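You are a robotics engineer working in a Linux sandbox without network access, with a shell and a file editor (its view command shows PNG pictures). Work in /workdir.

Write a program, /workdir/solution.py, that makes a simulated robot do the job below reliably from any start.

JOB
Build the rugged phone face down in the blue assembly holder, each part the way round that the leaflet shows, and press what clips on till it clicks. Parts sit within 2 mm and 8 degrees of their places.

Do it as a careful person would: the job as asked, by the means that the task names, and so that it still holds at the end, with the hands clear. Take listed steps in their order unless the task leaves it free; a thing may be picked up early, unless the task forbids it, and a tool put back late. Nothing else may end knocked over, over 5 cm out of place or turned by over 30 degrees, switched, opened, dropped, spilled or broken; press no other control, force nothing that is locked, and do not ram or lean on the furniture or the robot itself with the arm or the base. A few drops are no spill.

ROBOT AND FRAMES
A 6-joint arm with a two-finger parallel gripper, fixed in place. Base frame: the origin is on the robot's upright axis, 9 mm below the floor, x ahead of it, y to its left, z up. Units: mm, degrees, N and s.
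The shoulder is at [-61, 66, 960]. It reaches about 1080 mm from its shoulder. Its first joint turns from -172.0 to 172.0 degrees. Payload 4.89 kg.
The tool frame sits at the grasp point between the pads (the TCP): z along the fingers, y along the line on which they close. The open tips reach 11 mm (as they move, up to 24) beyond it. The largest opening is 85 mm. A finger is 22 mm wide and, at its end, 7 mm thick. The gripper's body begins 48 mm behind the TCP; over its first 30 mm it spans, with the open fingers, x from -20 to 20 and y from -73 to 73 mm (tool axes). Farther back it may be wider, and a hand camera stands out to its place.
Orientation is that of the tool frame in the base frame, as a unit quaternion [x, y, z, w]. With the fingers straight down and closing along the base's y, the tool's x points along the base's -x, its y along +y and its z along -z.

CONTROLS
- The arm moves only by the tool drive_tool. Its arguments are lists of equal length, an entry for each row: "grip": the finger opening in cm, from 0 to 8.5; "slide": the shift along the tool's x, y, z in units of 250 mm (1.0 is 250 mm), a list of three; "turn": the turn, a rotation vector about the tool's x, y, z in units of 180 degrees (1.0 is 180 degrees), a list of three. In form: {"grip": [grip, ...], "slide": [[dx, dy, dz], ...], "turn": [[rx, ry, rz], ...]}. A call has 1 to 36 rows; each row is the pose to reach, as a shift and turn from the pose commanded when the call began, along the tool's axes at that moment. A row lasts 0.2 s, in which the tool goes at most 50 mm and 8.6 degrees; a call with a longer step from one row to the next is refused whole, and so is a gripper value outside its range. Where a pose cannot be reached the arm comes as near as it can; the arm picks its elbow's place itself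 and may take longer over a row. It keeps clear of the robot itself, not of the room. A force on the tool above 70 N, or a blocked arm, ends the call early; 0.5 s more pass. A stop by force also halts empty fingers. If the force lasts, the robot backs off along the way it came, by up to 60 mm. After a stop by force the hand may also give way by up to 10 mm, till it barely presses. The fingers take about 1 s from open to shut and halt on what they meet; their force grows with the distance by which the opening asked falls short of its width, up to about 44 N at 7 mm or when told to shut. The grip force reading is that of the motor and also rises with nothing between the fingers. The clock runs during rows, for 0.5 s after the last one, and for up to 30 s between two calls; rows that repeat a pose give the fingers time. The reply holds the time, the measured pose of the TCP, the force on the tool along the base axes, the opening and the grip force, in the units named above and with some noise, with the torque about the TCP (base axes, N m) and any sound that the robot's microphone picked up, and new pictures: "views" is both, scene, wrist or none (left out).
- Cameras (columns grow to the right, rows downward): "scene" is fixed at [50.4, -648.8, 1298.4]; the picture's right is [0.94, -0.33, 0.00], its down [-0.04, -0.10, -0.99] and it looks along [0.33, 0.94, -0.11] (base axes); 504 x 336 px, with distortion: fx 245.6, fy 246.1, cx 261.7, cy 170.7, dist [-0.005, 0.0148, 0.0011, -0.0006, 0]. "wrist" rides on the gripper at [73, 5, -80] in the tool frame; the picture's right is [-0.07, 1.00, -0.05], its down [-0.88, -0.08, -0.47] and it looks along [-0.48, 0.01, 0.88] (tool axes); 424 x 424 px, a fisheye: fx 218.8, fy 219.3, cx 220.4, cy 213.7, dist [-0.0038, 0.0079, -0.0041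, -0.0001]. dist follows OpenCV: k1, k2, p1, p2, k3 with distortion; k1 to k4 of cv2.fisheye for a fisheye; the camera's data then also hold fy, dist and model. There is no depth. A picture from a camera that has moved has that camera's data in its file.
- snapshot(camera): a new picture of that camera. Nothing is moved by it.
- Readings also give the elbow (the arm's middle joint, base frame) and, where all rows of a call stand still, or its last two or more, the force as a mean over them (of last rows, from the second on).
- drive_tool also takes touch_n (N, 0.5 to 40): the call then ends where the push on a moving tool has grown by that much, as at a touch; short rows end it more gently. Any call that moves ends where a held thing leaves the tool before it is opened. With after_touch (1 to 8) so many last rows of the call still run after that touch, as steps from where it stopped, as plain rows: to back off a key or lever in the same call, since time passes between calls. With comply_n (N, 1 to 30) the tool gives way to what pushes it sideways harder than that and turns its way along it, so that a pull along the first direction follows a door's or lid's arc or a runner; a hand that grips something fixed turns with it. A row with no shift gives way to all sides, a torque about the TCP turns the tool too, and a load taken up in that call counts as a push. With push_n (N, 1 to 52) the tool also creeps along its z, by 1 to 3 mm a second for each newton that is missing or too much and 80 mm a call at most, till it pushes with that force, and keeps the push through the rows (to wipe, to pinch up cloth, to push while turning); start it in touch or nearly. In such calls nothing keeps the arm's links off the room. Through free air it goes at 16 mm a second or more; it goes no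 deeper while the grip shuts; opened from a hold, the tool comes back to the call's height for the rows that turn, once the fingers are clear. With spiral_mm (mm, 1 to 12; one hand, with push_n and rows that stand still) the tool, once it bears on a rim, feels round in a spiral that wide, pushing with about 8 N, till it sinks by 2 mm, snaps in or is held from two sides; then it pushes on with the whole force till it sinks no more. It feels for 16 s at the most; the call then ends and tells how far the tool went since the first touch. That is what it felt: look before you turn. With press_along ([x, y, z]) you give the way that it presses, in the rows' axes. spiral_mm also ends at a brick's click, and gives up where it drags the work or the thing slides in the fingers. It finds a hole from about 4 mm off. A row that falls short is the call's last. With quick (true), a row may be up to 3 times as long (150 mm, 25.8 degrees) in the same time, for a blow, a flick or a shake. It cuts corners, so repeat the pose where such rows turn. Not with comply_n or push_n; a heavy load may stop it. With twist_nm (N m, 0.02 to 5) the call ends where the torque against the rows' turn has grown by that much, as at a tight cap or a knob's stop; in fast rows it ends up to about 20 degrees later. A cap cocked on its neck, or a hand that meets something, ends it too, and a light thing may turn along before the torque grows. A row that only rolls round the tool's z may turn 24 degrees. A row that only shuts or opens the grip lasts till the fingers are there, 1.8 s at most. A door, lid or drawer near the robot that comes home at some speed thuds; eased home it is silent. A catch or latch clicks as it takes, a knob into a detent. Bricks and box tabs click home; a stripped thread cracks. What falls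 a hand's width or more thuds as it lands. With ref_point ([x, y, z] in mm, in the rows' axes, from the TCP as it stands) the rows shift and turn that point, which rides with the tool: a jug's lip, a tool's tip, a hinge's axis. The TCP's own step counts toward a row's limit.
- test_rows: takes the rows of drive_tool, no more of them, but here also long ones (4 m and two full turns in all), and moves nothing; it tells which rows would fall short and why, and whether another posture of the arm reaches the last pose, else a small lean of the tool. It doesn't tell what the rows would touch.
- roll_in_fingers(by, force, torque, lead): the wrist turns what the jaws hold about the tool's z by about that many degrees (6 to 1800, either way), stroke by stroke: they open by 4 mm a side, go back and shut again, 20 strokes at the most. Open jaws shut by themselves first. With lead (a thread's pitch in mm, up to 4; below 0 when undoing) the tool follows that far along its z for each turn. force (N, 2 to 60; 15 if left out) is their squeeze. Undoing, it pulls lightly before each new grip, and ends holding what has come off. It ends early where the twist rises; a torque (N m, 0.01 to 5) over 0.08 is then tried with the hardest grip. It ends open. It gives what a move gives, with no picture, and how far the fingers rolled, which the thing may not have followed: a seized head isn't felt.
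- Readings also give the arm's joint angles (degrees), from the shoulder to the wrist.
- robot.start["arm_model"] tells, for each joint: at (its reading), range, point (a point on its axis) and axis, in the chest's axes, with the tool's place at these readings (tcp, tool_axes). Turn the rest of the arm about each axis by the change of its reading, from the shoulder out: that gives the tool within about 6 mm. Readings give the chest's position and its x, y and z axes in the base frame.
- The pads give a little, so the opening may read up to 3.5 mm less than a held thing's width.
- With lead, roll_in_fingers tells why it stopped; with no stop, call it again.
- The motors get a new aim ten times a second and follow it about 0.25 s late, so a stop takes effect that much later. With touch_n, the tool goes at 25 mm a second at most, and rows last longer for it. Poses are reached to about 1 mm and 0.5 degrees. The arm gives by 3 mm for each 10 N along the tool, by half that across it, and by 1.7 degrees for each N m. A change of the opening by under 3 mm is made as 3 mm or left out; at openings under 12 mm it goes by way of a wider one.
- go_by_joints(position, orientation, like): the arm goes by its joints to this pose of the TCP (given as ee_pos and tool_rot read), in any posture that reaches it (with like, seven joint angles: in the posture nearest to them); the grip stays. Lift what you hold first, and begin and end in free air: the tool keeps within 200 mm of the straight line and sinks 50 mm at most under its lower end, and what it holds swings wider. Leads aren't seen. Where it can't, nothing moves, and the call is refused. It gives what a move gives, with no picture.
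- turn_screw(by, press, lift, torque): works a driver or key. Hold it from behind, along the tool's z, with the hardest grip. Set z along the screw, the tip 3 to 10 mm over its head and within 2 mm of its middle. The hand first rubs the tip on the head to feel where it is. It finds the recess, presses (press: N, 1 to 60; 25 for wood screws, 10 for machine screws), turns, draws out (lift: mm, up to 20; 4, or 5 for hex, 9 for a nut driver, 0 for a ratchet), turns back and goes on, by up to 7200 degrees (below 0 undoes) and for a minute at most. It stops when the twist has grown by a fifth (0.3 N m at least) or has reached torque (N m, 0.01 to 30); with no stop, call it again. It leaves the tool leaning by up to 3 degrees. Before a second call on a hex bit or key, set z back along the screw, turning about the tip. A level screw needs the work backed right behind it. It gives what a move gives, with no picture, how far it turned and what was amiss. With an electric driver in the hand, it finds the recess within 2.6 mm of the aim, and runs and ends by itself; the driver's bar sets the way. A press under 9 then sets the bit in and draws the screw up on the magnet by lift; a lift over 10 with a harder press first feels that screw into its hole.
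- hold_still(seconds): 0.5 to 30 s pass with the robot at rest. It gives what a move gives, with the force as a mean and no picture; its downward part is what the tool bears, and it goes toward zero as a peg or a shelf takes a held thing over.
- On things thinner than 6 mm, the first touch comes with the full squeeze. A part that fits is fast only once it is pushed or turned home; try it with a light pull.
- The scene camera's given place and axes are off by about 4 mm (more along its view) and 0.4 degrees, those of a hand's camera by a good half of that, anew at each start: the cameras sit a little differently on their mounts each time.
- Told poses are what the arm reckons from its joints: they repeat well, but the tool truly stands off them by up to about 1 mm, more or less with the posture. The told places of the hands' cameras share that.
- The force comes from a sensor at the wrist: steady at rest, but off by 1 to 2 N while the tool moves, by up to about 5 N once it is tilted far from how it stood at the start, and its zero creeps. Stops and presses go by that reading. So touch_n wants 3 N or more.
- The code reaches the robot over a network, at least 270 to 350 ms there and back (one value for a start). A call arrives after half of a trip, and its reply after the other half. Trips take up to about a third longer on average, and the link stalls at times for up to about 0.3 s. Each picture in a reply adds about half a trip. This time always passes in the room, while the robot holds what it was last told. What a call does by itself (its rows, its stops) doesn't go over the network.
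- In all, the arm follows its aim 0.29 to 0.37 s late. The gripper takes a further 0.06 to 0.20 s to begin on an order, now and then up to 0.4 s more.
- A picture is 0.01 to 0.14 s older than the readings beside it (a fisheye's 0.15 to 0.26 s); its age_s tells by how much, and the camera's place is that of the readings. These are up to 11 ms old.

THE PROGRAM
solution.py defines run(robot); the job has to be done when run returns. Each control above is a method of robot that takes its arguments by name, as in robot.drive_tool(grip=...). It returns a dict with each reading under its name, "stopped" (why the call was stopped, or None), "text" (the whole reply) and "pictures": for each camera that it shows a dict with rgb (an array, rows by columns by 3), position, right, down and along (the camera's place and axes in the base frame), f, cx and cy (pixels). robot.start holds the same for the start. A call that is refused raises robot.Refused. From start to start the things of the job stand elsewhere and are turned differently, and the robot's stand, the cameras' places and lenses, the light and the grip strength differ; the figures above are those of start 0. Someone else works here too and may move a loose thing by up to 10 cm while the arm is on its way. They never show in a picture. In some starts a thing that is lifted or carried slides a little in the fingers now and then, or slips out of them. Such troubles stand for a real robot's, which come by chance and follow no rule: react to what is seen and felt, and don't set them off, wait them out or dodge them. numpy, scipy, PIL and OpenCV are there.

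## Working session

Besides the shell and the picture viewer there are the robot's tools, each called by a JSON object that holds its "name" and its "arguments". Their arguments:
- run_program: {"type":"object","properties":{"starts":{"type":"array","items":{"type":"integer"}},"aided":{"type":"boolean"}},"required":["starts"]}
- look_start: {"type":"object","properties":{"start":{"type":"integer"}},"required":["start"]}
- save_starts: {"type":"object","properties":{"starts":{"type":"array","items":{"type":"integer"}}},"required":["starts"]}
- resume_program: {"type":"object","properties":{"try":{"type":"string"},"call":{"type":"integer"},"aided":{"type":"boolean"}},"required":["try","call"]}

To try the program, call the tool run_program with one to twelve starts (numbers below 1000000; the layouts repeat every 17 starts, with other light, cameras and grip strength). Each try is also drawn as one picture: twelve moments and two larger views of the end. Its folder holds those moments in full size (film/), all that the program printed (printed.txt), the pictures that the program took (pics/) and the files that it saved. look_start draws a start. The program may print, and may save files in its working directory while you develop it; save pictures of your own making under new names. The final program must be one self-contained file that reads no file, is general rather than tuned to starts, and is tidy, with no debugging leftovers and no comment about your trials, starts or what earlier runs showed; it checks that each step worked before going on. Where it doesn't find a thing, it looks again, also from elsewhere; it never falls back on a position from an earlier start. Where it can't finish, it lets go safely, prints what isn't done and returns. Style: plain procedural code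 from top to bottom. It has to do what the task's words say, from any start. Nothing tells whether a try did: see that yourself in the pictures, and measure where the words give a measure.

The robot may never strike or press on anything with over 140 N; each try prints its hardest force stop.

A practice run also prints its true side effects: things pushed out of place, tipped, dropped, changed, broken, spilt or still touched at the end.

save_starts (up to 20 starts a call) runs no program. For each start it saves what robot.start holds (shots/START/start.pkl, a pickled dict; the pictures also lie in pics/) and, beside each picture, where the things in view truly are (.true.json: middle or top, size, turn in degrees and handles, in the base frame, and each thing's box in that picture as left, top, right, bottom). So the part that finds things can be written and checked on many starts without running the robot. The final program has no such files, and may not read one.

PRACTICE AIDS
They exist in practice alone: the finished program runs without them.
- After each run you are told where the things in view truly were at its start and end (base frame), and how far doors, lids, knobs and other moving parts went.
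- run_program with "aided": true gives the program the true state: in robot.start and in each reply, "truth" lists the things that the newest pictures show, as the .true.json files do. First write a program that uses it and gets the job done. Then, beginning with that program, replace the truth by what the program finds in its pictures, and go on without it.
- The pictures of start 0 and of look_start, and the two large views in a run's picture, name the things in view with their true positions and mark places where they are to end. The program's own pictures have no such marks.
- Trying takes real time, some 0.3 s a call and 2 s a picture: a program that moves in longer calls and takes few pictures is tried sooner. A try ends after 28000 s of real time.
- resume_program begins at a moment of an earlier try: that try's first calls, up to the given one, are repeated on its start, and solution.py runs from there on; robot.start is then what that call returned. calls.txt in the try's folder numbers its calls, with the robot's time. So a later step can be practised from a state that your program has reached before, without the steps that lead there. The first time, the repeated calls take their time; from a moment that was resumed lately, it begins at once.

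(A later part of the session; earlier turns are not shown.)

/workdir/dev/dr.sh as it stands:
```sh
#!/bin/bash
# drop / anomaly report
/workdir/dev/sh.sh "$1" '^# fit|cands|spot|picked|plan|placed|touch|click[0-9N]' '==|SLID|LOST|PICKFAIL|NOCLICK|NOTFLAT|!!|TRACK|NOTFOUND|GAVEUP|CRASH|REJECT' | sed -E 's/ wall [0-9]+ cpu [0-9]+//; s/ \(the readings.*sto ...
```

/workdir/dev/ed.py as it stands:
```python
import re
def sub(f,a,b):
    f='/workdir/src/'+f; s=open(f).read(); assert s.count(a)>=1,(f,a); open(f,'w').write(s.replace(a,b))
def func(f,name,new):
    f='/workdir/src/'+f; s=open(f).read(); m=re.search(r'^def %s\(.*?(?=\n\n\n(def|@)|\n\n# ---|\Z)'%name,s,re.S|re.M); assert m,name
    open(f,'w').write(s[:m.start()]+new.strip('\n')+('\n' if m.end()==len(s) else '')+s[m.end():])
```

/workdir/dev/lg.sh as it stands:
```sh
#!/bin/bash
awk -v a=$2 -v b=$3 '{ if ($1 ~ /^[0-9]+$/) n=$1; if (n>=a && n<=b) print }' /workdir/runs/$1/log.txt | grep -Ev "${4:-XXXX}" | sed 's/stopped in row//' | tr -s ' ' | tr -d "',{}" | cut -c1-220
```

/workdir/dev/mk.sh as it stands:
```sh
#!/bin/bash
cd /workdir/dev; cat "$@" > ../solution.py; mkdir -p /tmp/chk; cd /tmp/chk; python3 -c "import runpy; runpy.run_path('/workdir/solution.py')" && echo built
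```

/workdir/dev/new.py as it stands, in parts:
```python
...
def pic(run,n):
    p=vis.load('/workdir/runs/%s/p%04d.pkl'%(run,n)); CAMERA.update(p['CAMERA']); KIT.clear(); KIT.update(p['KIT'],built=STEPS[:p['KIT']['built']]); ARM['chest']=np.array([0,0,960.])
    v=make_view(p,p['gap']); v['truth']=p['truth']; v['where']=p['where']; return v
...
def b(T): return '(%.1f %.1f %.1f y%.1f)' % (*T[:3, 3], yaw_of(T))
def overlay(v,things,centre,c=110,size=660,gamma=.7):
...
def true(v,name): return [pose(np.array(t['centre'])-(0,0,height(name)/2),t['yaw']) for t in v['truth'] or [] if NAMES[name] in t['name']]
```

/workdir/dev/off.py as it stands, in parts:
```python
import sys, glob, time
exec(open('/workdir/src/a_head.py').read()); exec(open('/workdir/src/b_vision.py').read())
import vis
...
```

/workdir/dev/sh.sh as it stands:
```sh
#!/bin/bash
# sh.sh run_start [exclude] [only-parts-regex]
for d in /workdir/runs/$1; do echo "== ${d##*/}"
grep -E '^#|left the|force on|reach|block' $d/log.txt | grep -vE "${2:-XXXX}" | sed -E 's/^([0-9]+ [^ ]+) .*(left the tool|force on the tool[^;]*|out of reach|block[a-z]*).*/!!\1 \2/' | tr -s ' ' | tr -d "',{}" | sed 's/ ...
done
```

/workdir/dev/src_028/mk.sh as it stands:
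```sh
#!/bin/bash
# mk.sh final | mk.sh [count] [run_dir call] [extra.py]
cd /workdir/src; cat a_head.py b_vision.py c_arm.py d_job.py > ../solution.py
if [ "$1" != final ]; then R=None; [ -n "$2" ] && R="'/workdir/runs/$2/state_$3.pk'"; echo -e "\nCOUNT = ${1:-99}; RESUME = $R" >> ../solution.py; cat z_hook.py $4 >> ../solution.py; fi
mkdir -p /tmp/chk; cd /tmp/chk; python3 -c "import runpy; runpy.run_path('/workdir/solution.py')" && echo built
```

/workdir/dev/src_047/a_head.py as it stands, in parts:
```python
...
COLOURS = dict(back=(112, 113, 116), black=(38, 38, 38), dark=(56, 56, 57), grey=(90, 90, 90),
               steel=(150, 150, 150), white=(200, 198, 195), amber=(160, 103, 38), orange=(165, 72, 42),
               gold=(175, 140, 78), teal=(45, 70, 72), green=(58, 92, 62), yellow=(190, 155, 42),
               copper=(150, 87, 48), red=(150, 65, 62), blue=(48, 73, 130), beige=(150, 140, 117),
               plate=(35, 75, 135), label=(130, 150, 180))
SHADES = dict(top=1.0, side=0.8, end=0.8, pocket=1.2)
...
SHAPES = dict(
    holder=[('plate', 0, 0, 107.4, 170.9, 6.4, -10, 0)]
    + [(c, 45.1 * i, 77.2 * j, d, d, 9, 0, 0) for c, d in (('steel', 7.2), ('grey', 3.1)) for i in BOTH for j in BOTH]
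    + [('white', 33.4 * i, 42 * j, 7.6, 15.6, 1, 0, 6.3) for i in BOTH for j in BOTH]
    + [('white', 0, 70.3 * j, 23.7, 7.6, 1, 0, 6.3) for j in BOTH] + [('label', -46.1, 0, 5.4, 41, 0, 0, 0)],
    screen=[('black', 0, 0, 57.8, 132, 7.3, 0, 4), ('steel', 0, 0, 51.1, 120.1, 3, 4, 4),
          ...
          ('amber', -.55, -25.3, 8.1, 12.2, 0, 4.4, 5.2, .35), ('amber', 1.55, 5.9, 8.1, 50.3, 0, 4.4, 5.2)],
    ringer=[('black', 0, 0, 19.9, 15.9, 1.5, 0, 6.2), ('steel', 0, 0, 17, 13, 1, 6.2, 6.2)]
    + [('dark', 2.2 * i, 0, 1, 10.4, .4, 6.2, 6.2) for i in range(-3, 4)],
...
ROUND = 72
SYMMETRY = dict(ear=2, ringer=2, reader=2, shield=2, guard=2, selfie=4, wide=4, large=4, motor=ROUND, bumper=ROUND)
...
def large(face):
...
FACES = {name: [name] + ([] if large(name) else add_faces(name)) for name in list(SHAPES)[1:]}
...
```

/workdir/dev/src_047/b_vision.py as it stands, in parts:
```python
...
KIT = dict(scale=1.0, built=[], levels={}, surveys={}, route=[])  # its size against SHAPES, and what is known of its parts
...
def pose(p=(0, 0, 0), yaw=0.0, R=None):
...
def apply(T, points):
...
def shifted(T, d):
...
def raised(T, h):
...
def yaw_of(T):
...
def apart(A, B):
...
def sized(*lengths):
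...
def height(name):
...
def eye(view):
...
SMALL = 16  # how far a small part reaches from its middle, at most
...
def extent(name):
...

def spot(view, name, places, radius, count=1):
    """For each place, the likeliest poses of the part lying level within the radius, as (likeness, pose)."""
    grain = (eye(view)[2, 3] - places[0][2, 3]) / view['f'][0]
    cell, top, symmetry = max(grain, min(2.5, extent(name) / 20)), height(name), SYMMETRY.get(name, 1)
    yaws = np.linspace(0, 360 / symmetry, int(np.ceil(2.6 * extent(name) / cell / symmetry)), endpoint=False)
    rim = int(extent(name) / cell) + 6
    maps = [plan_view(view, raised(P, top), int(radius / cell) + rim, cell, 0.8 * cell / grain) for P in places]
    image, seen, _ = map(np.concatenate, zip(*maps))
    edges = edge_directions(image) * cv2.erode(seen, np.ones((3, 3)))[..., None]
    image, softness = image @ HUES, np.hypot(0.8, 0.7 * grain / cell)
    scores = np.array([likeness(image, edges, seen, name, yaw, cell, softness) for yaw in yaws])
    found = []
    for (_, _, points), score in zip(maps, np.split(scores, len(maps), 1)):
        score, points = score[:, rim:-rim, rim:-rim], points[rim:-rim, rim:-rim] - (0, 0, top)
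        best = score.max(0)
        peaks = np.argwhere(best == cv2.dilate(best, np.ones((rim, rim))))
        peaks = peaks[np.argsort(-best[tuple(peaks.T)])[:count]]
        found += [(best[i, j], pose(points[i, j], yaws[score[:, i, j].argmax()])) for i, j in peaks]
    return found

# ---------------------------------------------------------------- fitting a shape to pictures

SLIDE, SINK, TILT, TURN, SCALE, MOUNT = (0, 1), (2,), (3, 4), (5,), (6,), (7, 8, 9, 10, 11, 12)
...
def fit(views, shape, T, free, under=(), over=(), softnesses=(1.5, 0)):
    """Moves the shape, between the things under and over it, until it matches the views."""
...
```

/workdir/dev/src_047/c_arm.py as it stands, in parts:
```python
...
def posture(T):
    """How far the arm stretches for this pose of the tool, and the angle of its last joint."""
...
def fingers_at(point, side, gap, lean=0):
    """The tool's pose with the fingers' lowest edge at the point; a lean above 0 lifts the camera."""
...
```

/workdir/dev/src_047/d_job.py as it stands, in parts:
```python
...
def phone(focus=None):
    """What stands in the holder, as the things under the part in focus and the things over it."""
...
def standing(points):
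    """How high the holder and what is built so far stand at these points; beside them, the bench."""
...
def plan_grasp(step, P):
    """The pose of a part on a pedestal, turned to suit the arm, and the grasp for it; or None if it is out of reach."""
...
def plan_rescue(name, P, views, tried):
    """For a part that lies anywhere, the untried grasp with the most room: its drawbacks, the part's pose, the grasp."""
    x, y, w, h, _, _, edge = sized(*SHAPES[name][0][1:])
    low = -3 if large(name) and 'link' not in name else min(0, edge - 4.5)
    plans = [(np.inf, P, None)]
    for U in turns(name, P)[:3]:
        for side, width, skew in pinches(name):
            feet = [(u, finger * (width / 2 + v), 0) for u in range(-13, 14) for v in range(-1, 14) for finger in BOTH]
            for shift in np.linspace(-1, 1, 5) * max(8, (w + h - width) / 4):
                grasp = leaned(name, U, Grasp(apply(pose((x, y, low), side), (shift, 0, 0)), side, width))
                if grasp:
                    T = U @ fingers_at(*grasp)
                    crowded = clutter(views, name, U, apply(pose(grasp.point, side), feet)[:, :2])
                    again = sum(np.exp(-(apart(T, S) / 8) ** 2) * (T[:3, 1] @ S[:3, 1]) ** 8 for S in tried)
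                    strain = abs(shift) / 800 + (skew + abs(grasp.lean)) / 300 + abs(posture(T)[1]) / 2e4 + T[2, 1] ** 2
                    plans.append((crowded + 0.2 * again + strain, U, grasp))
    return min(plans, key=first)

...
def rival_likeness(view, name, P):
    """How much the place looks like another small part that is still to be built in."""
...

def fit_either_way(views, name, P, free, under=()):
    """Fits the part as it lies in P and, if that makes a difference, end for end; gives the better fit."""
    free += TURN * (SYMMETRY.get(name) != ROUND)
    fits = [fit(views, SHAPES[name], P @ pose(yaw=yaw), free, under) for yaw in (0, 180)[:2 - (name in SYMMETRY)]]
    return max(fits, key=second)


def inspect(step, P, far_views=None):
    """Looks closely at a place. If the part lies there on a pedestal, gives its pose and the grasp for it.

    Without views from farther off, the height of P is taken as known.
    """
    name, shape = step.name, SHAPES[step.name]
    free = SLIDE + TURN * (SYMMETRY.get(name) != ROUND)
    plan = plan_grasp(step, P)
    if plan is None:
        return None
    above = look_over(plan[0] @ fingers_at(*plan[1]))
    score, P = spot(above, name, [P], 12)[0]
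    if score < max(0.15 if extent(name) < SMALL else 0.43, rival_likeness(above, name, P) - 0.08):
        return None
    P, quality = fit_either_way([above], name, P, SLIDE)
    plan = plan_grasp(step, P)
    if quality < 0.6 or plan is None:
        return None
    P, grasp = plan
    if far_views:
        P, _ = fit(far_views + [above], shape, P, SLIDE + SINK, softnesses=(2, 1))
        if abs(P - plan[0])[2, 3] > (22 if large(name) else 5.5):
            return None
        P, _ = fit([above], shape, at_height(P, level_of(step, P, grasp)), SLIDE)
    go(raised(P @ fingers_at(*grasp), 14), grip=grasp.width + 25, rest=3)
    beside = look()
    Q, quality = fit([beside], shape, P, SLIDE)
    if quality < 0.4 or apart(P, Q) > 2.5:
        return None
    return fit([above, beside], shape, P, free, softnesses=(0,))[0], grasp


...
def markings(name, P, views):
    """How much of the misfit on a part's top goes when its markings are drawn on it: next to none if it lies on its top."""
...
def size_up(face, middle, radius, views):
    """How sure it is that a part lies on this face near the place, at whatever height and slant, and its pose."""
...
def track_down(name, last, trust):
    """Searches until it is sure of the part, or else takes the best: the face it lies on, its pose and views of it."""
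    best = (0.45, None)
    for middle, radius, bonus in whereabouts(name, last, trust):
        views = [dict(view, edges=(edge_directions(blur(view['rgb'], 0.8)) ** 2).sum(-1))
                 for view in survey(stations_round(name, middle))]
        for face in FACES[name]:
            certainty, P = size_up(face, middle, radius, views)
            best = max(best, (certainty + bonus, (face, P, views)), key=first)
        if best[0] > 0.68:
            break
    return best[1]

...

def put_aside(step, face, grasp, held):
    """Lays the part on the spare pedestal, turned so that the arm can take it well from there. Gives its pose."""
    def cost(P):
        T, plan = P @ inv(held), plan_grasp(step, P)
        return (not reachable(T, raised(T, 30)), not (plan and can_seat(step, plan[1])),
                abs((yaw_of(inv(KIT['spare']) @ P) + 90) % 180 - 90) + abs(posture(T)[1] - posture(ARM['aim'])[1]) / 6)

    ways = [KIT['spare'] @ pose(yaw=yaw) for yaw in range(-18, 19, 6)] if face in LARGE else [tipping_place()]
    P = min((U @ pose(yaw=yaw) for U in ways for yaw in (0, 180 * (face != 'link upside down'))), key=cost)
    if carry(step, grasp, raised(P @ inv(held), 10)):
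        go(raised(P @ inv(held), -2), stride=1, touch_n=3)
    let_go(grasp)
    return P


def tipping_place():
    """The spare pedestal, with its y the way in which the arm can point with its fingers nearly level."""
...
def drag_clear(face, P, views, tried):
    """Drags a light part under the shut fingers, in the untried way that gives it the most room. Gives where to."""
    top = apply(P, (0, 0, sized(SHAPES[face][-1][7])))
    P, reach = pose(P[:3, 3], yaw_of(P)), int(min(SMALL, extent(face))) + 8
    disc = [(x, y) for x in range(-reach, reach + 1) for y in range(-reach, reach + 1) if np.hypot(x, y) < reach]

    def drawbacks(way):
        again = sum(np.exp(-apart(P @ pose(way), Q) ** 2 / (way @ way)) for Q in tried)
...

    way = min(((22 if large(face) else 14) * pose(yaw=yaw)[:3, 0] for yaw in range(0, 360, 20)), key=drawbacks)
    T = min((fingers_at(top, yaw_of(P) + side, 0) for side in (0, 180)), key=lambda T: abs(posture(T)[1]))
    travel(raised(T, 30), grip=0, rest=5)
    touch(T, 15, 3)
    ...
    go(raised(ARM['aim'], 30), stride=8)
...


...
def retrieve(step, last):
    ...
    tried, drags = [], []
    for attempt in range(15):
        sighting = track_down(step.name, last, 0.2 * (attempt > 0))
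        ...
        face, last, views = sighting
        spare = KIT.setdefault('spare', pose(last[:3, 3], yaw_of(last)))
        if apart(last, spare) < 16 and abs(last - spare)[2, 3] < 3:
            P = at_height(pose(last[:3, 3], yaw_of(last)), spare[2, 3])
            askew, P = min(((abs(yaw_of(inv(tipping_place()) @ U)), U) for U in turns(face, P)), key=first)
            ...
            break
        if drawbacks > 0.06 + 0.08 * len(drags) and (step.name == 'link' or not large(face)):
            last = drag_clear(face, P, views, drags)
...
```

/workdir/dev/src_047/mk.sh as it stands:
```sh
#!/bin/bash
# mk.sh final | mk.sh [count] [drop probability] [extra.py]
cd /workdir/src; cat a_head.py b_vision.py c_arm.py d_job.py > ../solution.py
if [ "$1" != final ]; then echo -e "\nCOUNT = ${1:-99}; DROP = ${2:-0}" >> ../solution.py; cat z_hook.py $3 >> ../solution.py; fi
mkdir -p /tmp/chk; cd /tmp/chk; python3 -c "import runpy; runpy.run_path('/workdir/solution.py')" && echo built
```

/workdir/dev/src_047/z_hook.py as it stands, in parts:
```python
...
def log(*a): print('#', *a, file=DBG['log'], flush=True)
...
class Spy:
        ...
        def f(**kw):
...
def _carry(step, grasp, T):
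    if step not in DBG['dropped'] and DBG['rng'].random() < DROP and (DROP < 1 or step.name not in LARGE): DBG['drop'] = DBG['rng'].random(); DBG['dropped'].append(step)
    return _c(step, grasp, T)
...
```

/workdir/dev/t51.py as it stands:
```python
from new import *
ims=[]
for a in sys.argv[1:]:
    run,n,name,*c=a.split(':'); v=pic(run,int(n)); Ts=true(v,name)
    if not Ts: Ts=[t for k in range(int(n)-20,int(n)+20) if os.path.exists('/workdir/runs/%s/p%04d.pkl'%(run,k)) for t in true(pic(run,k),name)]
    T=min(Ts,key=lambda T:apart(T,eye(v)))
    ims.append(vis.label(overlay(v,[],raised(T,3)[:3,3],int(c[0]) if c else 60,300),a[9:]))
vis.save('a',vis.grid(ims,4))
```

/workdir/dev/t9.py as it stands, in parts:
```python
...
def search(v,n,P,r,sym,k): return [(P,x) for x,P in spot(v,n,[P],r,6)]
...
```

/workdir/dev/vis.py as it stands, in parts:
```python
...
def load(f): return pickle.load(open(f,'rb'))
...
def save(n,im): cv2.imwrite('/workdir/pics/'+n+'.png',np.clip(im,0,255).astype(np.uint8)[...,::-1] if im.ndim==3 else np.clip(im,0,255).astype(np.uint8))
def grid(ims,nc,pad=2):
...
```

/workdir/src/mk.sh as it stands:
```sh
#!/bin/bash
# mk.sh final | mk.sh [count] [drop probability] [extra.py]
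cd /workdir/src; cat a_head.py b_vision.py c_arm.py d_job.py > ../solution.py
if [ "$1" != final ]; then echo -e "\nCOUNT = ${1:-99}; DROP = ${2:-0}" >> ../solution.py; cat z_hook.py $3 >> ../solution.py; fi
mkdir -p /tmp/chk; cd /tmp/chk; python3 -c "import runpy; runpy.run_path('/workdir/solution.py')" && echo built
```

View /workdir/pics/a.png

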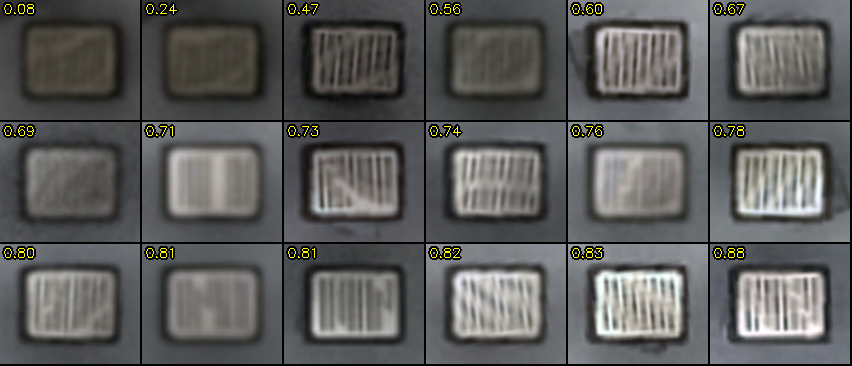

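```bash
cd /workdir/dev; cat > t54.py <<'P'
from new import *
import pickle
S=pickle.load(open('ring.pk','rb')); base=list(SHAPES['ringer'])
for rim,gr in ((38,(150,150,150)),(56,(150,150,150)),(70,(150,150,150)),(56,(165,160,152)),(70,(165,160,152)),(56,(140,137,130))):
    COLOURS['r']=(rim,)*3; COLOURS['g']=gr; SHAPES['ringer']=[('r',*base[0][1:]),('g',*base[1][1:])]+base[2:]
    s=[spot(pic(run,n),'ringer',[shifted(P,(.3,.2,0))],12)[0][0] for run,n,P,_ in S]
    views=[pic('048_start229',n) for n in (330,332,338)]; T=true(views[1],'ringer')[0]
    print(rim,gr,np.sort(s)[:8],np.median(s),np.array([spot(v,'ringer',[T],6)[0][0] for v in views]))
P
python3 t54.py
```

```text
38 (150, 150, 150) [0.09 0.2  0.21 0.23 0.36 0.46 0.51 0.53] 0.7400666880212449 [-0.24  0.77 -0.29]
56 (150, 150, 150) [-0.04  0.09  0.1   0.31  0.33  0.37  0.37  0.43] 0.668550030999302 [-0.33  0.67 -0.17]
70 (150, 150, 150) [-0.02  0.04  0.06  0.19  0.21  0.28  0.3   0.31] 0.5862329217038733 [-0.3   0.52 -0.1 ]
56 (165, 160, 152) [0.53 0.56 0.6  0.67 0.68 0.69 0.71 0.73] 0.7995423410949363 [0.47 0.74 0.51]
70 (165, 160, 152) [0.45 0.47 0.52 0.6  0.61 0.63 0.65 0.67] 0.752664124658319 [0.4  0.64 0.48]
56 (140, 137, 130) [0.49 0.52 0.59 0.65 0.67 0.67 0.69 0.69] 0.7827782325072223 [0.36 0.69 0.42]
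```

```bash
cd /workdir/dev; sed -i 's/^for rim,gr in .*/for rim,gr in ((38,(165,160,152)),(38,(155,148,137)),(56,(155,148,137)),(38,(150,140,117)),(38,(170,163,152))):/' t54.py; python3 t54.py; cat > t55.py <<'P'
from new import *
run='048_start230'; views=[pic(run,n) for n in range(150,159,2)]; T=true(views[0],'frame')[0]; print(b(T), b(KIT['spare']))
for v in views:
    print([('%.2f'%s,b(P)) for s,P in spot(v,'frame',[T],18,3)], '%.2f'%spot(v,'frame',[T],2.5)[0][0], '%.2f'%fit([v],SHAPES['frame'],T,SLIDE+TURN)[1])
P
python3 t55.py
```

```text
38 (165, 160, 152) [0.58 0.65 0.65 0.74 0.75 0.76 0.77 0.77] 0.8364323899427877 [0.52 0.81 0.55]
38 (155, 148, 137) [0.59 0.65 0.66 0.69 0.74 0.75 0.77 0.77] 0.8354338114728073 [0.59 0.81 0.57]
56 (155, 148, 137) [0.53 0.54 0.59 0.59 0.67 0.68 0.71 0.72] 0.7929800094343324 [0.54 0.73 0.54]
38 (150, 140, 117) [0.38 0.51 0.57 0.58 0.61 0.64 0.65 0.65] 0.7774090902816653 [0.62 0.68 0.6 ]
38 (170, 163, 152) [0.58 0.65 0.65 0.69 0.74 0.75 0.76 0.77] 0.833240798750403 [0.59 0.81 0.56]
(709.0 520.0 750.7 y-92.0) (708.7 519.4 748.8 y-90.9)
[('0.41', '(691.5 520.0 750.7 y-93.7)')] 0.41 0.89
[('0.40', '(691.5 520.0 750.7 y88.8)')] 0.30 0.87
[('0.52', '(709.0 520.0 750.7 y-93.7)')] 0.52 0.86
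[('0.53', '(709.0 520.0 750.7 y-93.7)')] 0.53 0.89
[('0.46', '(709.0 520.0 750.7 y-93.7)')] 0.46 0.90
```

```bash
cd /workdir/dev; python3 - <<'P'
from ed import *
s=open('/workdir/src/a_head.py').read()
if 'mesh' not in s:
    sub('a_head.py',"plate=(35, 75, 135), label=(130, 150, 180))","mesh=(160, 154, 145), plate=(35, 75, 135), label=(130, 150, 180))")
    sub('a_head.py',"('steel', 0, 0, 17, 13, 1, 6.2, 6.2)","('mesh', 0, 0, 17, 13, 1, 6.2, 6.2)")
P
cat > t55.py <<'P'
from new import *
import pickle, inspect as _i
src=open('/workdir/src/b_vision.py').read(); src=src[src.index('def spot(view'):src.index('# ---------------------------------------------------------------- fitting')]
D=[x for x in pickle.load(open('insp.pk','rb')) if x[2]=='frame' and x[5] and os.path.exists('/workdir/runs/%s/p%04d.pkl'%x[:2])][::4]
for cell in (2.5,2,1.6,1.3):
    exec(src.replace('min(2.5,','min(%s,'%cell)); t=time.time()
    run='048_start230'; views=[pic(run,n) for n in range(150,159,2)]; T=true(views[0],'frame')[0]
    print(cell,[('%.2f'%s,'%.0f'%apart(P,T)) for v in views for s,P in spot(v,'frame',[T],18)], '%.1f s'%(time.time()-t))
    print(np.array([spot(pic(*x[:2]),'frame',[pose(np.add(x[5][:3],(1,.7,0)))],12)[0][0] for x in D]))
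P
python3 t55.py
```

```text
2.5 [('0.41', '18'), ('0.40', '18'), ('0.52', '0'), ('0.53', '0'), ('0.46', '0')] 3.4 s
[0.62 0.72 0.68 0.65 0.56 0.58 0.61 0.67 0.59 0.61 0.59 0.64]
2 [('0.53', '0'), ('0.45', '0'), ('0.68', '0'), ('0.61', '0'), ('0.53', '0')] 4.4 s
[0.71 0.74 0.74 0.7  0.61 0.68 0.76 0.7  0.7  0.61 0.68 0.71]
1.6 [('0.60', '0'), ('0.50', '0'), ('0.73', '0'), ('0.65', '0'), ('0.59', '0')] 6.0 s
[0.77 0.78 0.81 0.72 0.67 0.76 0.77 0.77 0.71 0.73 0.76 0.75]
1.3 [('0.59', '0'), ('0.52', '1'), ('0.73', '0'), ('0.59', '0'), ('0.55', '0')] 9.9 s
[0.78 0.84 0.82 0.81 0.67 0.77 0.83 0.83 0.78 0.74 0.79 0.79]
```

```bash
cd /workdir/dev; python3 - <<'P'
from ed import *
sub('b_vision.py',"""    cell, top, symmetry = max(grain, min(2.5, extent(name) / 20)), height(name), SYMMETRY.get(name, 1)
""","""    cell = max(grain, min(1.5 + radius / 165, extent(name) / 20))
    top, symmetry = height(name), SYMMETRY.get(name, 1)
""")
P
./lg.sh 048_start224 954 1066 'look_down|fit' | cut -c1-200; cat > t56.py <<'P'
from new import *
run='048_start224'; ns=list(range(970,979,2)); views=[pic(run,n) for n in ns]; T=true(views[0],'link')[0]; print(b(T),(T-KIT['holder'])[:3,3],[t for t in views[0]['truth'] if 'link' in t['name']])
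for v in views: print(np.round((eye(v)-KIT['holder'])[:3,3]),[('%.2f'%s,b(P)) for s,P in spot(v,'link',[T],18,2)])
vis.save('a',vis.grid([overlay(v,[],T[:3,3],170,500) for v in views[:3]],3))
P
python3 t56.py
```

```text
954 pick 2111.2 [825.9 408.4 774.9] F [-0.04 0.72 1.43] gap 5.5 11.5 29.7 
955 pick 2112.6 [825.9 408.4 786.5] F [-0.2 0.7 0.6] gap 5.5 11.5 29.9 
# picked gap 11.5
956 place/carry/travel 2116.3 [775.7 238.3 802.9] F [0.2 0.8 1.3] gap 17.5 17.7 0.1 FORCED left the tool measured one
957 place/let_go 2118.0 [775.7 238.3 802.9] F [-0.03 0.85 1.16] gap 21.7 21.7 0.1 
958 place/let_go 2119.5 [775.5 238.3 818.1] F [0.0 0.9 0.8] gap 21.7 21.7 0.0 
# @958 LOST
# sz U0.05
# sz d0.03
# @978 cands 0.69(-40 61 3) 0.67(61 48 3) 0.66(-7 26 3)
# @978 cands 0.72(-44 61 3) 0.67(84 -16 3) 0.67(-14 59 3)
# sz U0.00
# sz d0.00
# sz U0.44
# sz d0.00
# sz U0.44
# sz d0.51
# @1036 cands 0.70(-88 20 3) 0.70(-121 133 3) 0.70(-119 187 3)
# @1036 cands 0.71(-86 17 3) 0.70(-119 187 3) 0.69(-42 61 3)
# sz U0.00
# sz d0.00
# sz U0.00
# sz d0.00
# sz U0.33
# sz d0.30
# @1066 TRACK FALSE link upside down(54 52 22)
# GAVEUP
# STATE link 1066 wall 2759 cpu 695
(759.0 258.0 758.5 y-140.0) [ 0.61 18.28 12.4 ] [{'name': 'orange link strip', 'centre': [759.0, 258.0, 761.0], 'size': [14.0, 69.0, 5.0], 'yaw': -140.0, 'tilt': 78, 'foot_top_z': [751.0, 772.0]}]
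[ 15.  10. 190.] [('0.44', '(752.6 264.4 758.5 y-102.0)')]
[-35.  10. 190.] [('0.42', '(767.0 246.7 758.5 y174.0)')]
[ 15.  65. 191.] [('0.43', '(757.4 266.0 758.5 y-108.0)')]
[ 64.   9. 190.] [('0.41', '(757.4 261.2 758.5 y72.0)')]
[ 15. -25. 190.] [('0.37', '(768.7 245.1 758.5 y174.0)')]
```

View /workdir/pics/a.png

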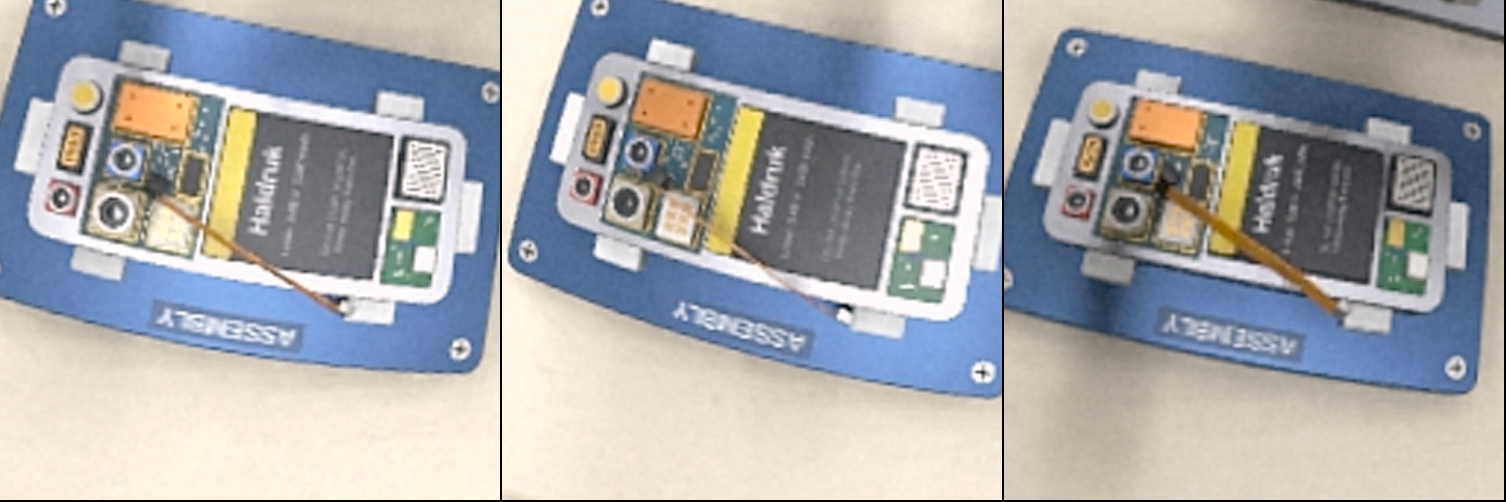

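```bash
cd /workdir/dev; ./lg.sh 048_start227 120 123 'fit|sz'; ./lg.sh 048_start227 134 139 'fit|sz'; ./lg.sh 048_start227 1177 1180 'fit|sz';./lg.sh 048_start227 1191 1195 'fit|sz'; ./lg.sh 048_start227 1206 1209 'fit|sz'; ./lg.sh 048_start227 1220 1223 'fit|sz'; ./dr.sh 048_start227 3000 | tail -1 | cut -c880-; ./dr.sh 048_start228 4000 | grep 663 | sed -E 's/U[0-9.]+ s[0-9.]+ t[0-9.]+; //g; s/@[0-9]+ CH[^;]*; //g'; python3 t51.py 048_start227:1168:bumper:90 048_start227:1172:bumper:90 048_start227:111:screen:220 048_start227:113:screen:220 048_start228:725:large 048_start228:727:large 048_start228:729:large 048_start228:733:large
```

```text
120 retrieve/pick/travel 232.4 [609.6 420.2 808.9] F [0.54 0.11 0.38] gap 61.3 61.2 0.0 
121 retrieve/pick 234.9 touch_n: 4 [610.1 420.4 779.5] F [0.4 0.03 0.2] gap 61.3 61.2 0.0 
122 retrieve/pick 236.9 touch_n: 4 [610.1 420.5 776.0] F [0.3 -0.1 1.5] gap 61.3 61.2 0.1 5: TOUCH
123 retrieve/pick 238.6 [609.9 420.2 806.0] F [0.5 0.0 -0.5] gap 61.3 61.2 0.0 
# @123 PICKFAIL
134 retrieve/pick/travel 266.9 [625.9 420.5 809.4] F [0.38 0.31 -0.27] gap 61.3 61.2 0.0 
135 retrieve/pick 269.5 touch_n: 4 [625.8 420.4 779.4] F [0.74 0.21 0.3] gap 61.3 61.2 0.1 
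136 retrieve/pick 271.4 touch_n: 4 [625.7 420.0 775.2] F [0.7 -1.0 -0.4] gap 61.3 61.2 0.1 5: TOUCH
137 retrieve/pick 273.5 [626.1 420.6 778.4] F [0.31 0.34 1.97] gap 48.3 46.8 0.0 3: the held thing left the tool; the commanded pose is now the measured one
138 retrieve/pick 275.4 [626.1 420.6 778.4] F [0.17 -0.07 -0.2] gap 61.3 61.6 0.2 
139 retrieve/pick 277.2 [626.0 420.8 808.3] F [0.3 0.4 -1.0] gap 61.3 61.9 0.0 
# @139 PICKFAIL
1177 retrieve/pick/travel 2541.5 [559.2 272.5 809.4] F [0.06 -0.55 -0.89] gap 15.4 15.5 0.1 
1178 retrieve/pick 2544.0 touch_n: 4 [558.7 272.4 779.3] F [-0.36 -0.44 -0.66] gap 15.4 15.5 0.0 
1179 retrieve/pick 2545.8 touch_n: 4 [558.8 272.5 774.8] F [0.1 -0.4 0.2] gap 15.4 15.5 0.1 5: TOUCH
1180 retrieve/pick 2547.5 [558.9 272.4 805.0] F [0.3 -0.1 -1.9] gap 15.4 15.5 0.1 
# @1180 PICKFAIL
1191 retrieve/drag_clear/travel 2575.2 [558.6 272.6 804.0] F [0.09 -0.62 -0.84] gap 0.0 0.0 36.9 
1192 retrieve/drag_clear/touch 2576.6 [558.5 272.5 788.4] F [-0.2 0.1 -0.8] gap 0.0 0.0 36.9 
1193 retrieve/drag_clear/touch 2580.8 touch_n: 3 [558.8 272.8 774.5] F [0.4 0.2 -0.2] gap 0.0 0.0 38.9 17: TOUCH
# touch 0.45
1194 retrieve/drag_clear 2583.6 push_n: 3 [562.0 287.2 774.1] F [-1.2 -0.7 2.3] gap 0.0 0.0 36.2 
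1195 retrieve/drag_clear 2585.3 [561.3 286.3 802.7] F [0.2 -0.7 -2.2] gap 0.0 0.0 36.5 
# @1195 DRAG
1206 retrieve/pick/travel 2615.6 [562.8 279.2 809.4] F [-0.11 -0.18 -0.64] gap 15.4 15.5 0.1 
1207 retrieve/pick 2618.2 touch_n: 4 [562.5 279.4 779.8] F [0.08 -0.21 -0.41] gap 15.4 15.5 0.1 
1208 retrieve/pick 2620.2 touch_n: 4 [563.0 279.3 774.9] F [-1.0 -0.2 -0.4] gap 15.4 15.5 0.1 6: TOUCH
1209 retrieve/pick 2621.9 [562.9 279.2 805.1] F [-0.1 -0.4 -1.5] gap 15.4 15.5 0.1 
# @1209 PICKFAIL
1220 retrieve/pick/travel 2648.0 [554.4 279.3 809.0] F [-0.11 -0.17 -1.37] gap 15.4 15.5 0.1 
1221 retrieve/pick 2650.5 touch_n: 4 [554.8 279.2 779.4] F [0.0 -0.29 -0.77] gap 15.4 15.5 0.1 
1222 retrieve/pick 2652.3 touch_n: 4 [554.4 279.1 775.2] F [-0.5 -1.2 -0.1] gap 15.4 15.5 0.1 5: TOUCH
1223 retrieve/pick 2654.0 [554.3 279.2 804.6] F [-0.2 -0.5 -1.2] gap 15.4 15.5 0.2 
# @1223 PICKFAIL
90 0 8 c0.17; @1308 PICKFAIL; U.81 s.69; @1318 TRACK bumper(-77 -88 -9) t0/0 err1; Rs270 0 8 c0.19; @1327 ASIDE; U.93 s.71; @1337 TRACK bumper(-142 207 2) t0/0 err2; bumper 1358
board(.06 .20 0 y0.3); !!663 drop; @693 TRACK top(40 12 9) t0/180 err1; Rs180 -4 0 c0.01; @703 ASIDE; @713 TRACK top(-112 211 3) t0/180 err1; @723 TIP; @923 TRACK side(-110 208 -1) t0/90 err5; Rs270 0 0 c0.06; @932 ASIDE; @1142 TRACK side(-112 213 1) t0/90 err6; @1152 TIP; @1162 TRACK large(-112 210 3) t0/0 err1; @1164 REJECT; Rs90 0 8 c0.08; @1169 DRAG; @1179 TRACK large(-124 209 3) t0/0 err1; large 1202
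```

View /workdir/pics/a.png

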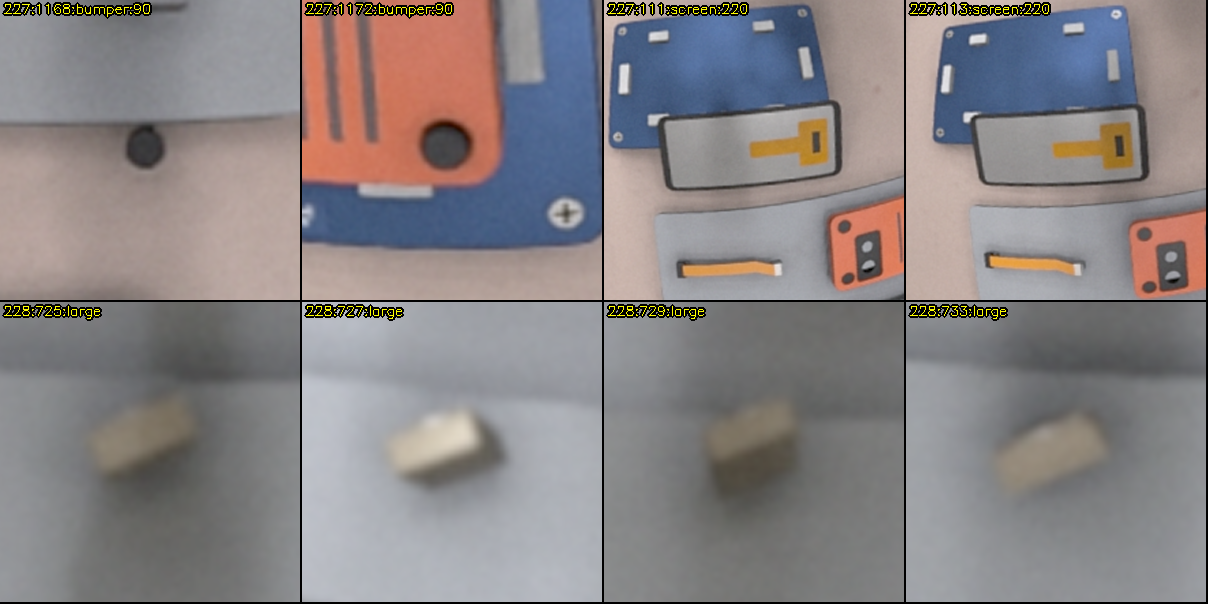

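```bash
cd /workdir/dev; cat > t57.py <<'P'
from new import *
for a in sys.argv[1:]:
    run,n,name=a.split(':'); n=int(n); views=[pic(run,k) for k in range(n-8,n+1,2)]; T=min([t for v in views for t in true(v,name)],key=lambda T:apart(T,eye(views[0])))
    for face in FACES[name]:
        c,P=size_up(face,raised(T,height(name)/2),18,views); own=np.array([spot(v,face,[P],2.5)[0][0] for v in views])
        print(a,face,'%.2f q%.2f'%(c,2*c-max(0,np.median(own))),own,(P-T)[:3,3],'tilt %.0f'%np.degrees(np.arccos(min(1,P[2,2]))))
P
python3 t57.py 048_start228:733:large 048_start228:942:large 048_start229:433:ringer; ./lg.sh 048_start228 1163 1164; ./lg.sh 048_start225 744 754 'fit|sz'
```

```text
048_start228:733:large large 0.22 q0.44 [-0.5  -0.21 -0.1  -0.9  -0.9 ] [-2.93  7.37  2.13] tilt 0
048_start228:733:large large on its side 0.77 q0.68 [0.76 0.86 0.65 0.91 0.86] [ 0.24 -0.18 -3.15] tilt 0
048_start228:733:large large on its top 0.18 q0.34 [-0.11  0.16  0.03  0.16 -0.01] [ 1.91 -3.34  2.13] tilt 0
048_start228:942:large large 0.34 q0.68 [-0.9  -0.18 -0.43 -0.9  -0.9 ] [-1.04  3.52  3.03] tilt 40
048_start228:942:large large on its side 0.77 q0.68 [0.77 0.86 0.67 0.91 0.89] [ 0.33  0.63 -2.37] tilt 0
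048_start228:942:large large on its top 0.21 q0.35 [-0.06  0.21  0.03  0.18  0.07] [ 2.01 -2.61  2.66] tilt 0
048_start229:433:ringer ringer 0.58 q0.65 [0.42 0.59 0.02 0.5  0.69] [-0.73 -1.42  3.48] tilt 0
048_start229:433:ringer ringer on its side 0.63 q0.60 [0.68 0.66 0.86 0.62 0.56] [-0.55  6.68 -8.42] tilt 0
048_start229:433:ringer ringer on its top 0.39 q0.37 [0.41 0.63 0.14 0.43 0.2 ] [-0.52 -0.72  4.97] tilt 15
1163 retrieve/inspect/look_over/travel 2589.0 [591.1 692.4 817.3] F [-0.27 0.55 -1.3] gap 85.0 85.3 0.1 
1164 retrieve/inspect/look_over PIC
# spot 0.78
# @1164 REJECT
# rescue s90 l0 at 0 8 c0.08
744 retrieve/pick/travel 1593.5 [676.7 387.6 796.0] F [0.81 -0.74 -0.61] gap 64.3 64.3 0.0 
745 retrieve/pick 1595.5 touch_n: 4 [676.4 387.6 776.2] F [0.89 -0.67 -0.7] gap 64.3 64.3 0.1 
746 retrieve/pick 1597.5 touch_n: 4 [676.3 387.6 765.3] F [1.0 -0.8 -0.6] gap 64.3 64.3 0.1 
747 retrieve/pick/settle 1599.2 [676.3 387.4 766.6] F [0.4 -0.6 -0.9] gap 64.3 64.3 0.1 
748 retrieve/pick/settle 1600.8 [676.5 387.7 766.0] F [0.7 -0.4 -0.6] gap 64.3 64.3 0.1 
749 retrieve/pick 1602.9 [675.9 388.2 767.2] F [0.48 -0.44 1.2] gap 51.3 57.3 26.5 
750 retrieve/pick 1604.2 [676.1 387.9 778.1] F [0.7 -0.3 -1.0] gap 51.3 57.3 26.8 
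# picked gap 57.3
751 retrieve/put_aside/carry/travel 1608.7 [564.8 584.5 770.4] F [0.72 -0.64 -0.09] gap 51.3 57.3 27.0 
752 retrieve/put_aside 1611.9 touch_n: 3 [565.0 584.6 758.9] F [0.7 -0.8 0.1] gap 51.3 57.3 26.2 
753 retrieve/put_aside/let_go 1613.6 [564.9 584.6 758.9] F [0.59 -0.83 0.21] gap 61.3 61.4 0.0 
754 retrieve/put_aside/let_go 1615.0 [565.1 584.4 773.6] F [1.1 -0.8 0.0] gap 61.3 61.4 0.0 
# @754 ASIDE
```

```bash
cd /workdir/dev; ./lg.sh 048_start228 733 733 | tr '\n' ' ' | sed 's/# //g'; cat > t58.py <<'P'
from new import *
run,n,name='048_start228',733,'large'; views=[pic(run,k) for k in range(n-8,n+1,2)]; T=true(views[0],name)[0]; face='large on its side'
M=raised(tipping_place(),height(name)/2); P=pose(M[:3,3]-(0,0,height(face)/2)); print('\n',b(T),b(M))
for v in views: print([('%.2f'%s,b(Q)) for s,Q in spot(v,face,[P],18)])
P
python3 t58.py
```

```text
733 retrieve/track_down/survey/look_down PIC fit1(0.48 2.39 0.00 y-1.7) q0.74 fit1(0.90 -0.39 0.00 y29.4) q0.74 fit1(0.17 -0.85 0.00 y-14.8) q0.74 fit5(-0.39 0.21 4.08 y-0.0) q0.57 fit5(0.29 0.73 0.58 y-2.2) q0.49 fit5(0.15 1.47 2.82 y-3.7) q0.49 sz U0.22 fit1(0.13 0.17 0.00 y5.1) q0.68 fit1(2.04 -3.13 0.00 y29.9) q0.75 fit1(-0.77 -3.65 0.00 y-15.0) q0.75 fit1(0.23 -0.08 0.00 y22.5) q0.43 fit1(-3.62 0.84 0.00 y74.8) q0.74 fit5(-0.07 -0.09 -0.64 y-0.0) q0.61 fit5(0.13 0.11 -0.15 y-1.5) q0.46 fit5(0.48 5.80 3.02 y4.0) q0.43 sz s0.46 fit1(1.97 -2.63 0.00 y10.4) q0.23 fit1(0.80 -0.08 0.00 y28.9) q0.73 fit1(0.33 -0.58 0.00 y-15.4) q0.73 fit5(-0.02 0.36 2.74 y0.0) q0.55 fit5(-0.03 0.63 1.39 y-2.5) q0.45 fit5(-0.22 -0.66 -0.72 y-0.8) q0.44 sz t0.23 
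 (559.0 666.0 761.0 y-64.0) (555.5 672.9 761.5 y29.7)
[('0.78', '(559.4 664.9 755.2 y25.7)')]
[('0.86', '(560.1 665.6 755.2 y25.7)')]
[('0.65', '(559.4 664.9 755.2 y25.7)')]
[('0.91', '(558.1 665.6 755.2 y25.7)')]
[('0.85', '(558.7 666.3 755.2 y25.7)')]
```

```bash
cd /workdir/dev; python3 - <<'P'
from ed import *
func('d_job.py','size_up','''
def certainty(face, views, P, quality):
    """How sure a fit is: by its quality, in which the colours are free, and by the likeness in the part's own colours."""
    return (quality + max(0, np.median([spot(view, face, [P], 2.5)[0][0] for view in views]))) / 2


def size_up(face, middle, radius, views):
    """How sure it is that a part lies on this face near the place, at whatever height and slant, and its pose."""
    shape, under = SHAPES[face], sum(phone(), [])
    P = pose(middle[:3, 3] - (0, 0, height(face) / 2))
    starts = [spot(views[0], face, [P], radius)[0][1]]
    if not large(face):
        starts += [P @ pose(yaw=yaw) for yaw in range(0, 360 // SYMMETRY.get(face, 1), 45)]
    fits = [fit(views[:1], shape, Q, SLIDE + turn_of(face), under, softnesses=(2, 1)) for Q in starts]
    P, _ = max(fits, key=lambda result: certainty(face, views[:1], *result) - (apart(result[0], middle) > 1.5 * radius))
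    P, _ = fit(views, shape, P, SLIDE + SINK, under, softnesses=(3, 1.5))
    P, quality = fit_either_way(views, face, P, SLIDE + SINK, under)
    aslant = fit_either_way(views, face, P, SLIDE + SINK + TILT, under)
    if large(face) or aslant[1] > quality + 0.04:
        P, quality = aslant
    if face + ' on its top' in SHAPES:
        quality += np.clip(0.4 * (markings(face, P, views) - 0.2), -0.1, 0.1)
    aloft = P[2, 3] - standing(P[None, :3, 3])[0]
    possible = (-7 if large(face) else -3) < aloft < 35 and P[2, 2] > 0.55 and apart(P, middle) < 1.5 * radius
    return possible * certainty(face, views, P, quality), P
''')
sub('d_job.py',"""            certainty, P = size_up(face, middle, radius, views)
            best = max(best, (certainty + bonus, (face, P, views)), key=first)""","""            sure, P = size_up(face, middle, radius, views)
            best = max(best, (sure + bonus, (face, P, views)), key=first)""")
sub('d_job.py','''def fit_either_way(views, name, P, free, under=()):
    """Fits the part as it lies in P and, if that makes a difference, end for end; gives the better fit."""
    free += TURN * (SYMMETRY.get(name) != ROUND)
    fits = [fit(views, SHAPES[name], P @ pose(yaw=yaw), free, under) for yaw in (0, 180)[:2 - (name in SYMMETRY)]]
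    return max(fits, key=second)
''','''def turn_of(name):
    return () if SYMMETRY.get(name) == ROUND else TURN


def fit_either_way(views, name, P, free, under=()):
    """Fits the part as it lies in P and, if that makes a difference, end for end; gives the better fit."""
    ways = [P] if name in SYMMETRY else [P, P @ pose(yaw=180)]
    return max((fit(views, SHAPES[name], U, free + turn_of(name), under) for U in ways), key=second)
''')
sub('d_job.py',"""    free = SLIDE + TURN * (SYMMETRY.get(name) != ROUND)
    plan = plan_grasp(step, P)""","""    plan = plan_grasp(step, P)""")
sub('d_job.py',"shape, P, free, softnesses=(0,))[0], grasp","shape, P, SLIDE + turn_of(name), softnesses=(0,))[0], grasp")
sub('d_job.py',"""    if score < max(0.15 if extent(name) < SMALL else 0.43, rival_likeness(above, name, P) - 0.08):
        return None""","""    if score < 0.35 or far_views and score < rival_likeness(above, name, P) - 0.08:
        return None""")
sub('d_job.py',"if quality < 0.6 or plan is None:","if quality < max(0.5, 1.15 - score) or plan is None:")
sub('d_job.py',"if quality < 0.4 or apart(P, Q) > 2.5:","if quality < 0.25 or apart(P, Q) > 2.5:")
sub('d_job.py',"np.linspace(-1, 1, 5) * max(8, (w + h - width) / 4)","np.linspace(-1, 1, 7) * max(8, (w + h - width) / 2.5)")
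sub('d_job.py',"""    ways = [KIT['spare'] @ pose(yaw=yaw) for yaw in range(-18, 19, 6)] if face""","""    ways = [on_spare(face) @ pose(yaw=yaw) for yaw in range(-18, 19, 6)] if face""")
sub('d_job.py','''def put_aside(step''','''def on_spare(name):
    """The pose of a part on the spare pedestal; the hollow shell comes down over it."""
    return raised(KIT['spare'], sized(-7) if name == 'shell' else 0)


def put_aside(step''')
sub('d_job.py',"""        spare = KIT.setdefault('spare', pose(last[:3, 3], yaw_of(last)))
""","""        KIT.setdefault('spare', pose(last[:3, 3], yaw_of(last)))
        spare = on_spare(step.name)
""")
sub('d_job.py',"for attempt in range(15):","for attempt in range(24):")
sub('d_job.py',"""        if drawbacks > 0.06 + 0.08 * len(drags) and (step.name == 'link' or not large(face)):""","""        light = step.name == 'link' or not large(face)
        if drawbacks > 0.06 + 0.08 * len(drags) and (light or len(tried) > 4 + 3 * len(drags)):""")
sub('d_job.py','''"""Drags a light part under''','''"""Drags a part under''')
sub('d_job.py',"""    T = min((fingers_at(top, yaw_of(P) + side, 0) for side in (0, 180)), key=lambda T: abs(posture(T)[1]))
""","""    ahead = P[:3, :3] @ way / np.linalg.norm(way)  # the fingers reach out this way, clear of what stands behind the part
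    T = min((fingers_at(top + 8 * ahead, np.degrees(np.arctan2(ahead[1], ahead[0])) + side, 0) for side in (0, 180)),
            key=lambda T: abs(posture(T)[1]))
""")
P
cat > t59.py <<'P'
from new import *
import re
rng=np.random.default_rng(0); out=[]
for d in sorted(glob.glob('/workdir/runs/048*'))[int(sys.argv[1])::2]:
    run=d.split('/')[-1]; t=open(d+'/log.txt').read(); seen=set()
    for m in re.finditer(r'@(\d+) TRACK (\w+)(\(.*?\)) t(\d+)/(\d+) err(\d+)',t):
        nm=re.search(r'# STATE (\w+)',t[m.end():]); name=nm.group(1) if nm else 'shell'; key=(name,int(m.group(5))//10)
        if key in seen or large(name): continue
        seen.add(key); n=int(m.group(1)); views=[pic(run,k) for k in range(n-8,n+1,2)]; at=KIT['holder'][:3,3]+[float(x) for x in m.group(3)[1:-1].split()]
        Ts=[t for v in views for t in true(v,name)]
        if not Ts or apart(eye(views[0]),pose(at))>40: continue
        T=min(Ts,key=lambda T:apart(T,pose(at))); M=shifted(raised(T,height(name)/2),rng.normal(0,2.5,3))
        r=[size_up(f,M,14,views) for f in FACES[name]]; k=np.argmax([c for c,_ in r]); f=FACES[name][k]
        print(run[-3:],n,name,'tilt',m.group(5),'was',m.group(2),'now',f.split()[-1],' '.join('%.2f'%c for c,_ in r),'err %.0f'%np.linalg.norm(apply(r[k][1],(0,0,height(f)/2))-raised(T,height(name)/2)[:3,3]),flush=True)
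P
(python3 t59.py 0 > /tmp/a0 2>&1 & python3 t59.py 1 > /tmp/a1 2>&1; wait); cat /tmp/a0 /tmp/a1
```

```text
224 266 port tilt 22 was port now port 0.92 0.32 0.48 err 1
224 281 port tilt 19 was port now port 0.93 0.37 0.38 err 0
224 358 port tilt 0 was port now port 0.96 0.24 0.25 err 1
224 429 ringer tilt 0 was ringer now ringer 0.76 0.12 0.17 err 1
224 444 ringer tilt 31 was ringer now ringer 0.69 0.19 0.43 err 1
224 847 shield tilt 0 was shield now shield 0.91 0.45 0.82 err 1
226 806 guard tilt 0 was guard now guard 0.86 0.25 0.44 err 1
228 207 selfie tilt 180 was top now top 0.42 0.64 0.83 err 1
228 262 selfie tilt 90 was side now side 0.43 0.82 0.63 err 2
228 282 selfie tilt 0 was selfie now selfie 0.85 0.00 0.16 err 1
228 381 port tilt 0 was port now port 0.99 0.00 0.26 err 1
228 498 ringer tilt 180 was top now top 0.81 0.55 0.91 err 1
228 518 ringer tilt 90 was side now side 0.31 0.72 0.52 err 1
228 538 ringer tilt 0 was ringer now ringer 0.93 0.22 0.07 err 1
228 693 large tilt 180 was top now top 0.44 0.00 0.87 err 1
228 1162 large tilt 0 was large now large 0.87 0.23 0.26 err 1
225 468 wide tilt 0 was wide now wide 0.82 0.00 0.32 err 1
227 457 selfie tilt 90 was side now side 0.00 0.82 0.00 err 1
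227 503 selfie tilt 180 was top now top 0.53 0.67 0.91 err 1
227 543 selfie tilt 0 was selfie now selfie 0.85 0.10 0.12 err 1
227 773 wide tilt 0 was wide now wide 0.90 0.12 0.15 err 1
227 1176 bumper tilt 0 was bumper now bumper 0.80 0.70 err 1
229 260 port tilt 0 was port now port 0.94 0.21 0.22 err 1
229 392 ringer tilt 0 was ringer now ringer 0.72 0.41 0.25 err 1
229 623 ringer tilt 40 was side now ringer 0.73 0.34 0.27 err 2
229 638 ringer tilt 37 was side now ringer 0.76 0.59 0.33 err 1
229 868 shield tilt 0 was shield now shield 0.94 0.00 0.88 err 1
229 1227 bumper tilt 0 was bumper now bumper 0.92 0.74 err 1
229 1320 bumper tilt 49 was bumper now bumper 0.75 0.66 err 3
231 205 selfie tilt 0 was selfie now selfie 0.85 0.08 0.18 err 1
231 291 motor tilt 0 was motor now motor 1.00 0.41 0.80 err 1
231 552 reader tilt 61 was side now side 0.21 0.74 0.47 0.62 err 3
231 567 reader tilt 0 was reader now reader 0.98 0.00 0.77 0.00 err 1
231 626 reader tilt 180 was top now top 0.64 0.00 0.96 0.00 err 1
231 667 reader tilt 90 was side now side 0.09 0.86 0.37 0.71 err 1
```

```bash
cd /workdir && sed -i "s/DBG\['rng'\].random() < DROP and/DBG['rng'].random() < DROP * (1 + 1.3 * (step.name == 'shell')) and/" src/z_hook.py
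src/mk.sh 99 0.3
```

```text
built
```

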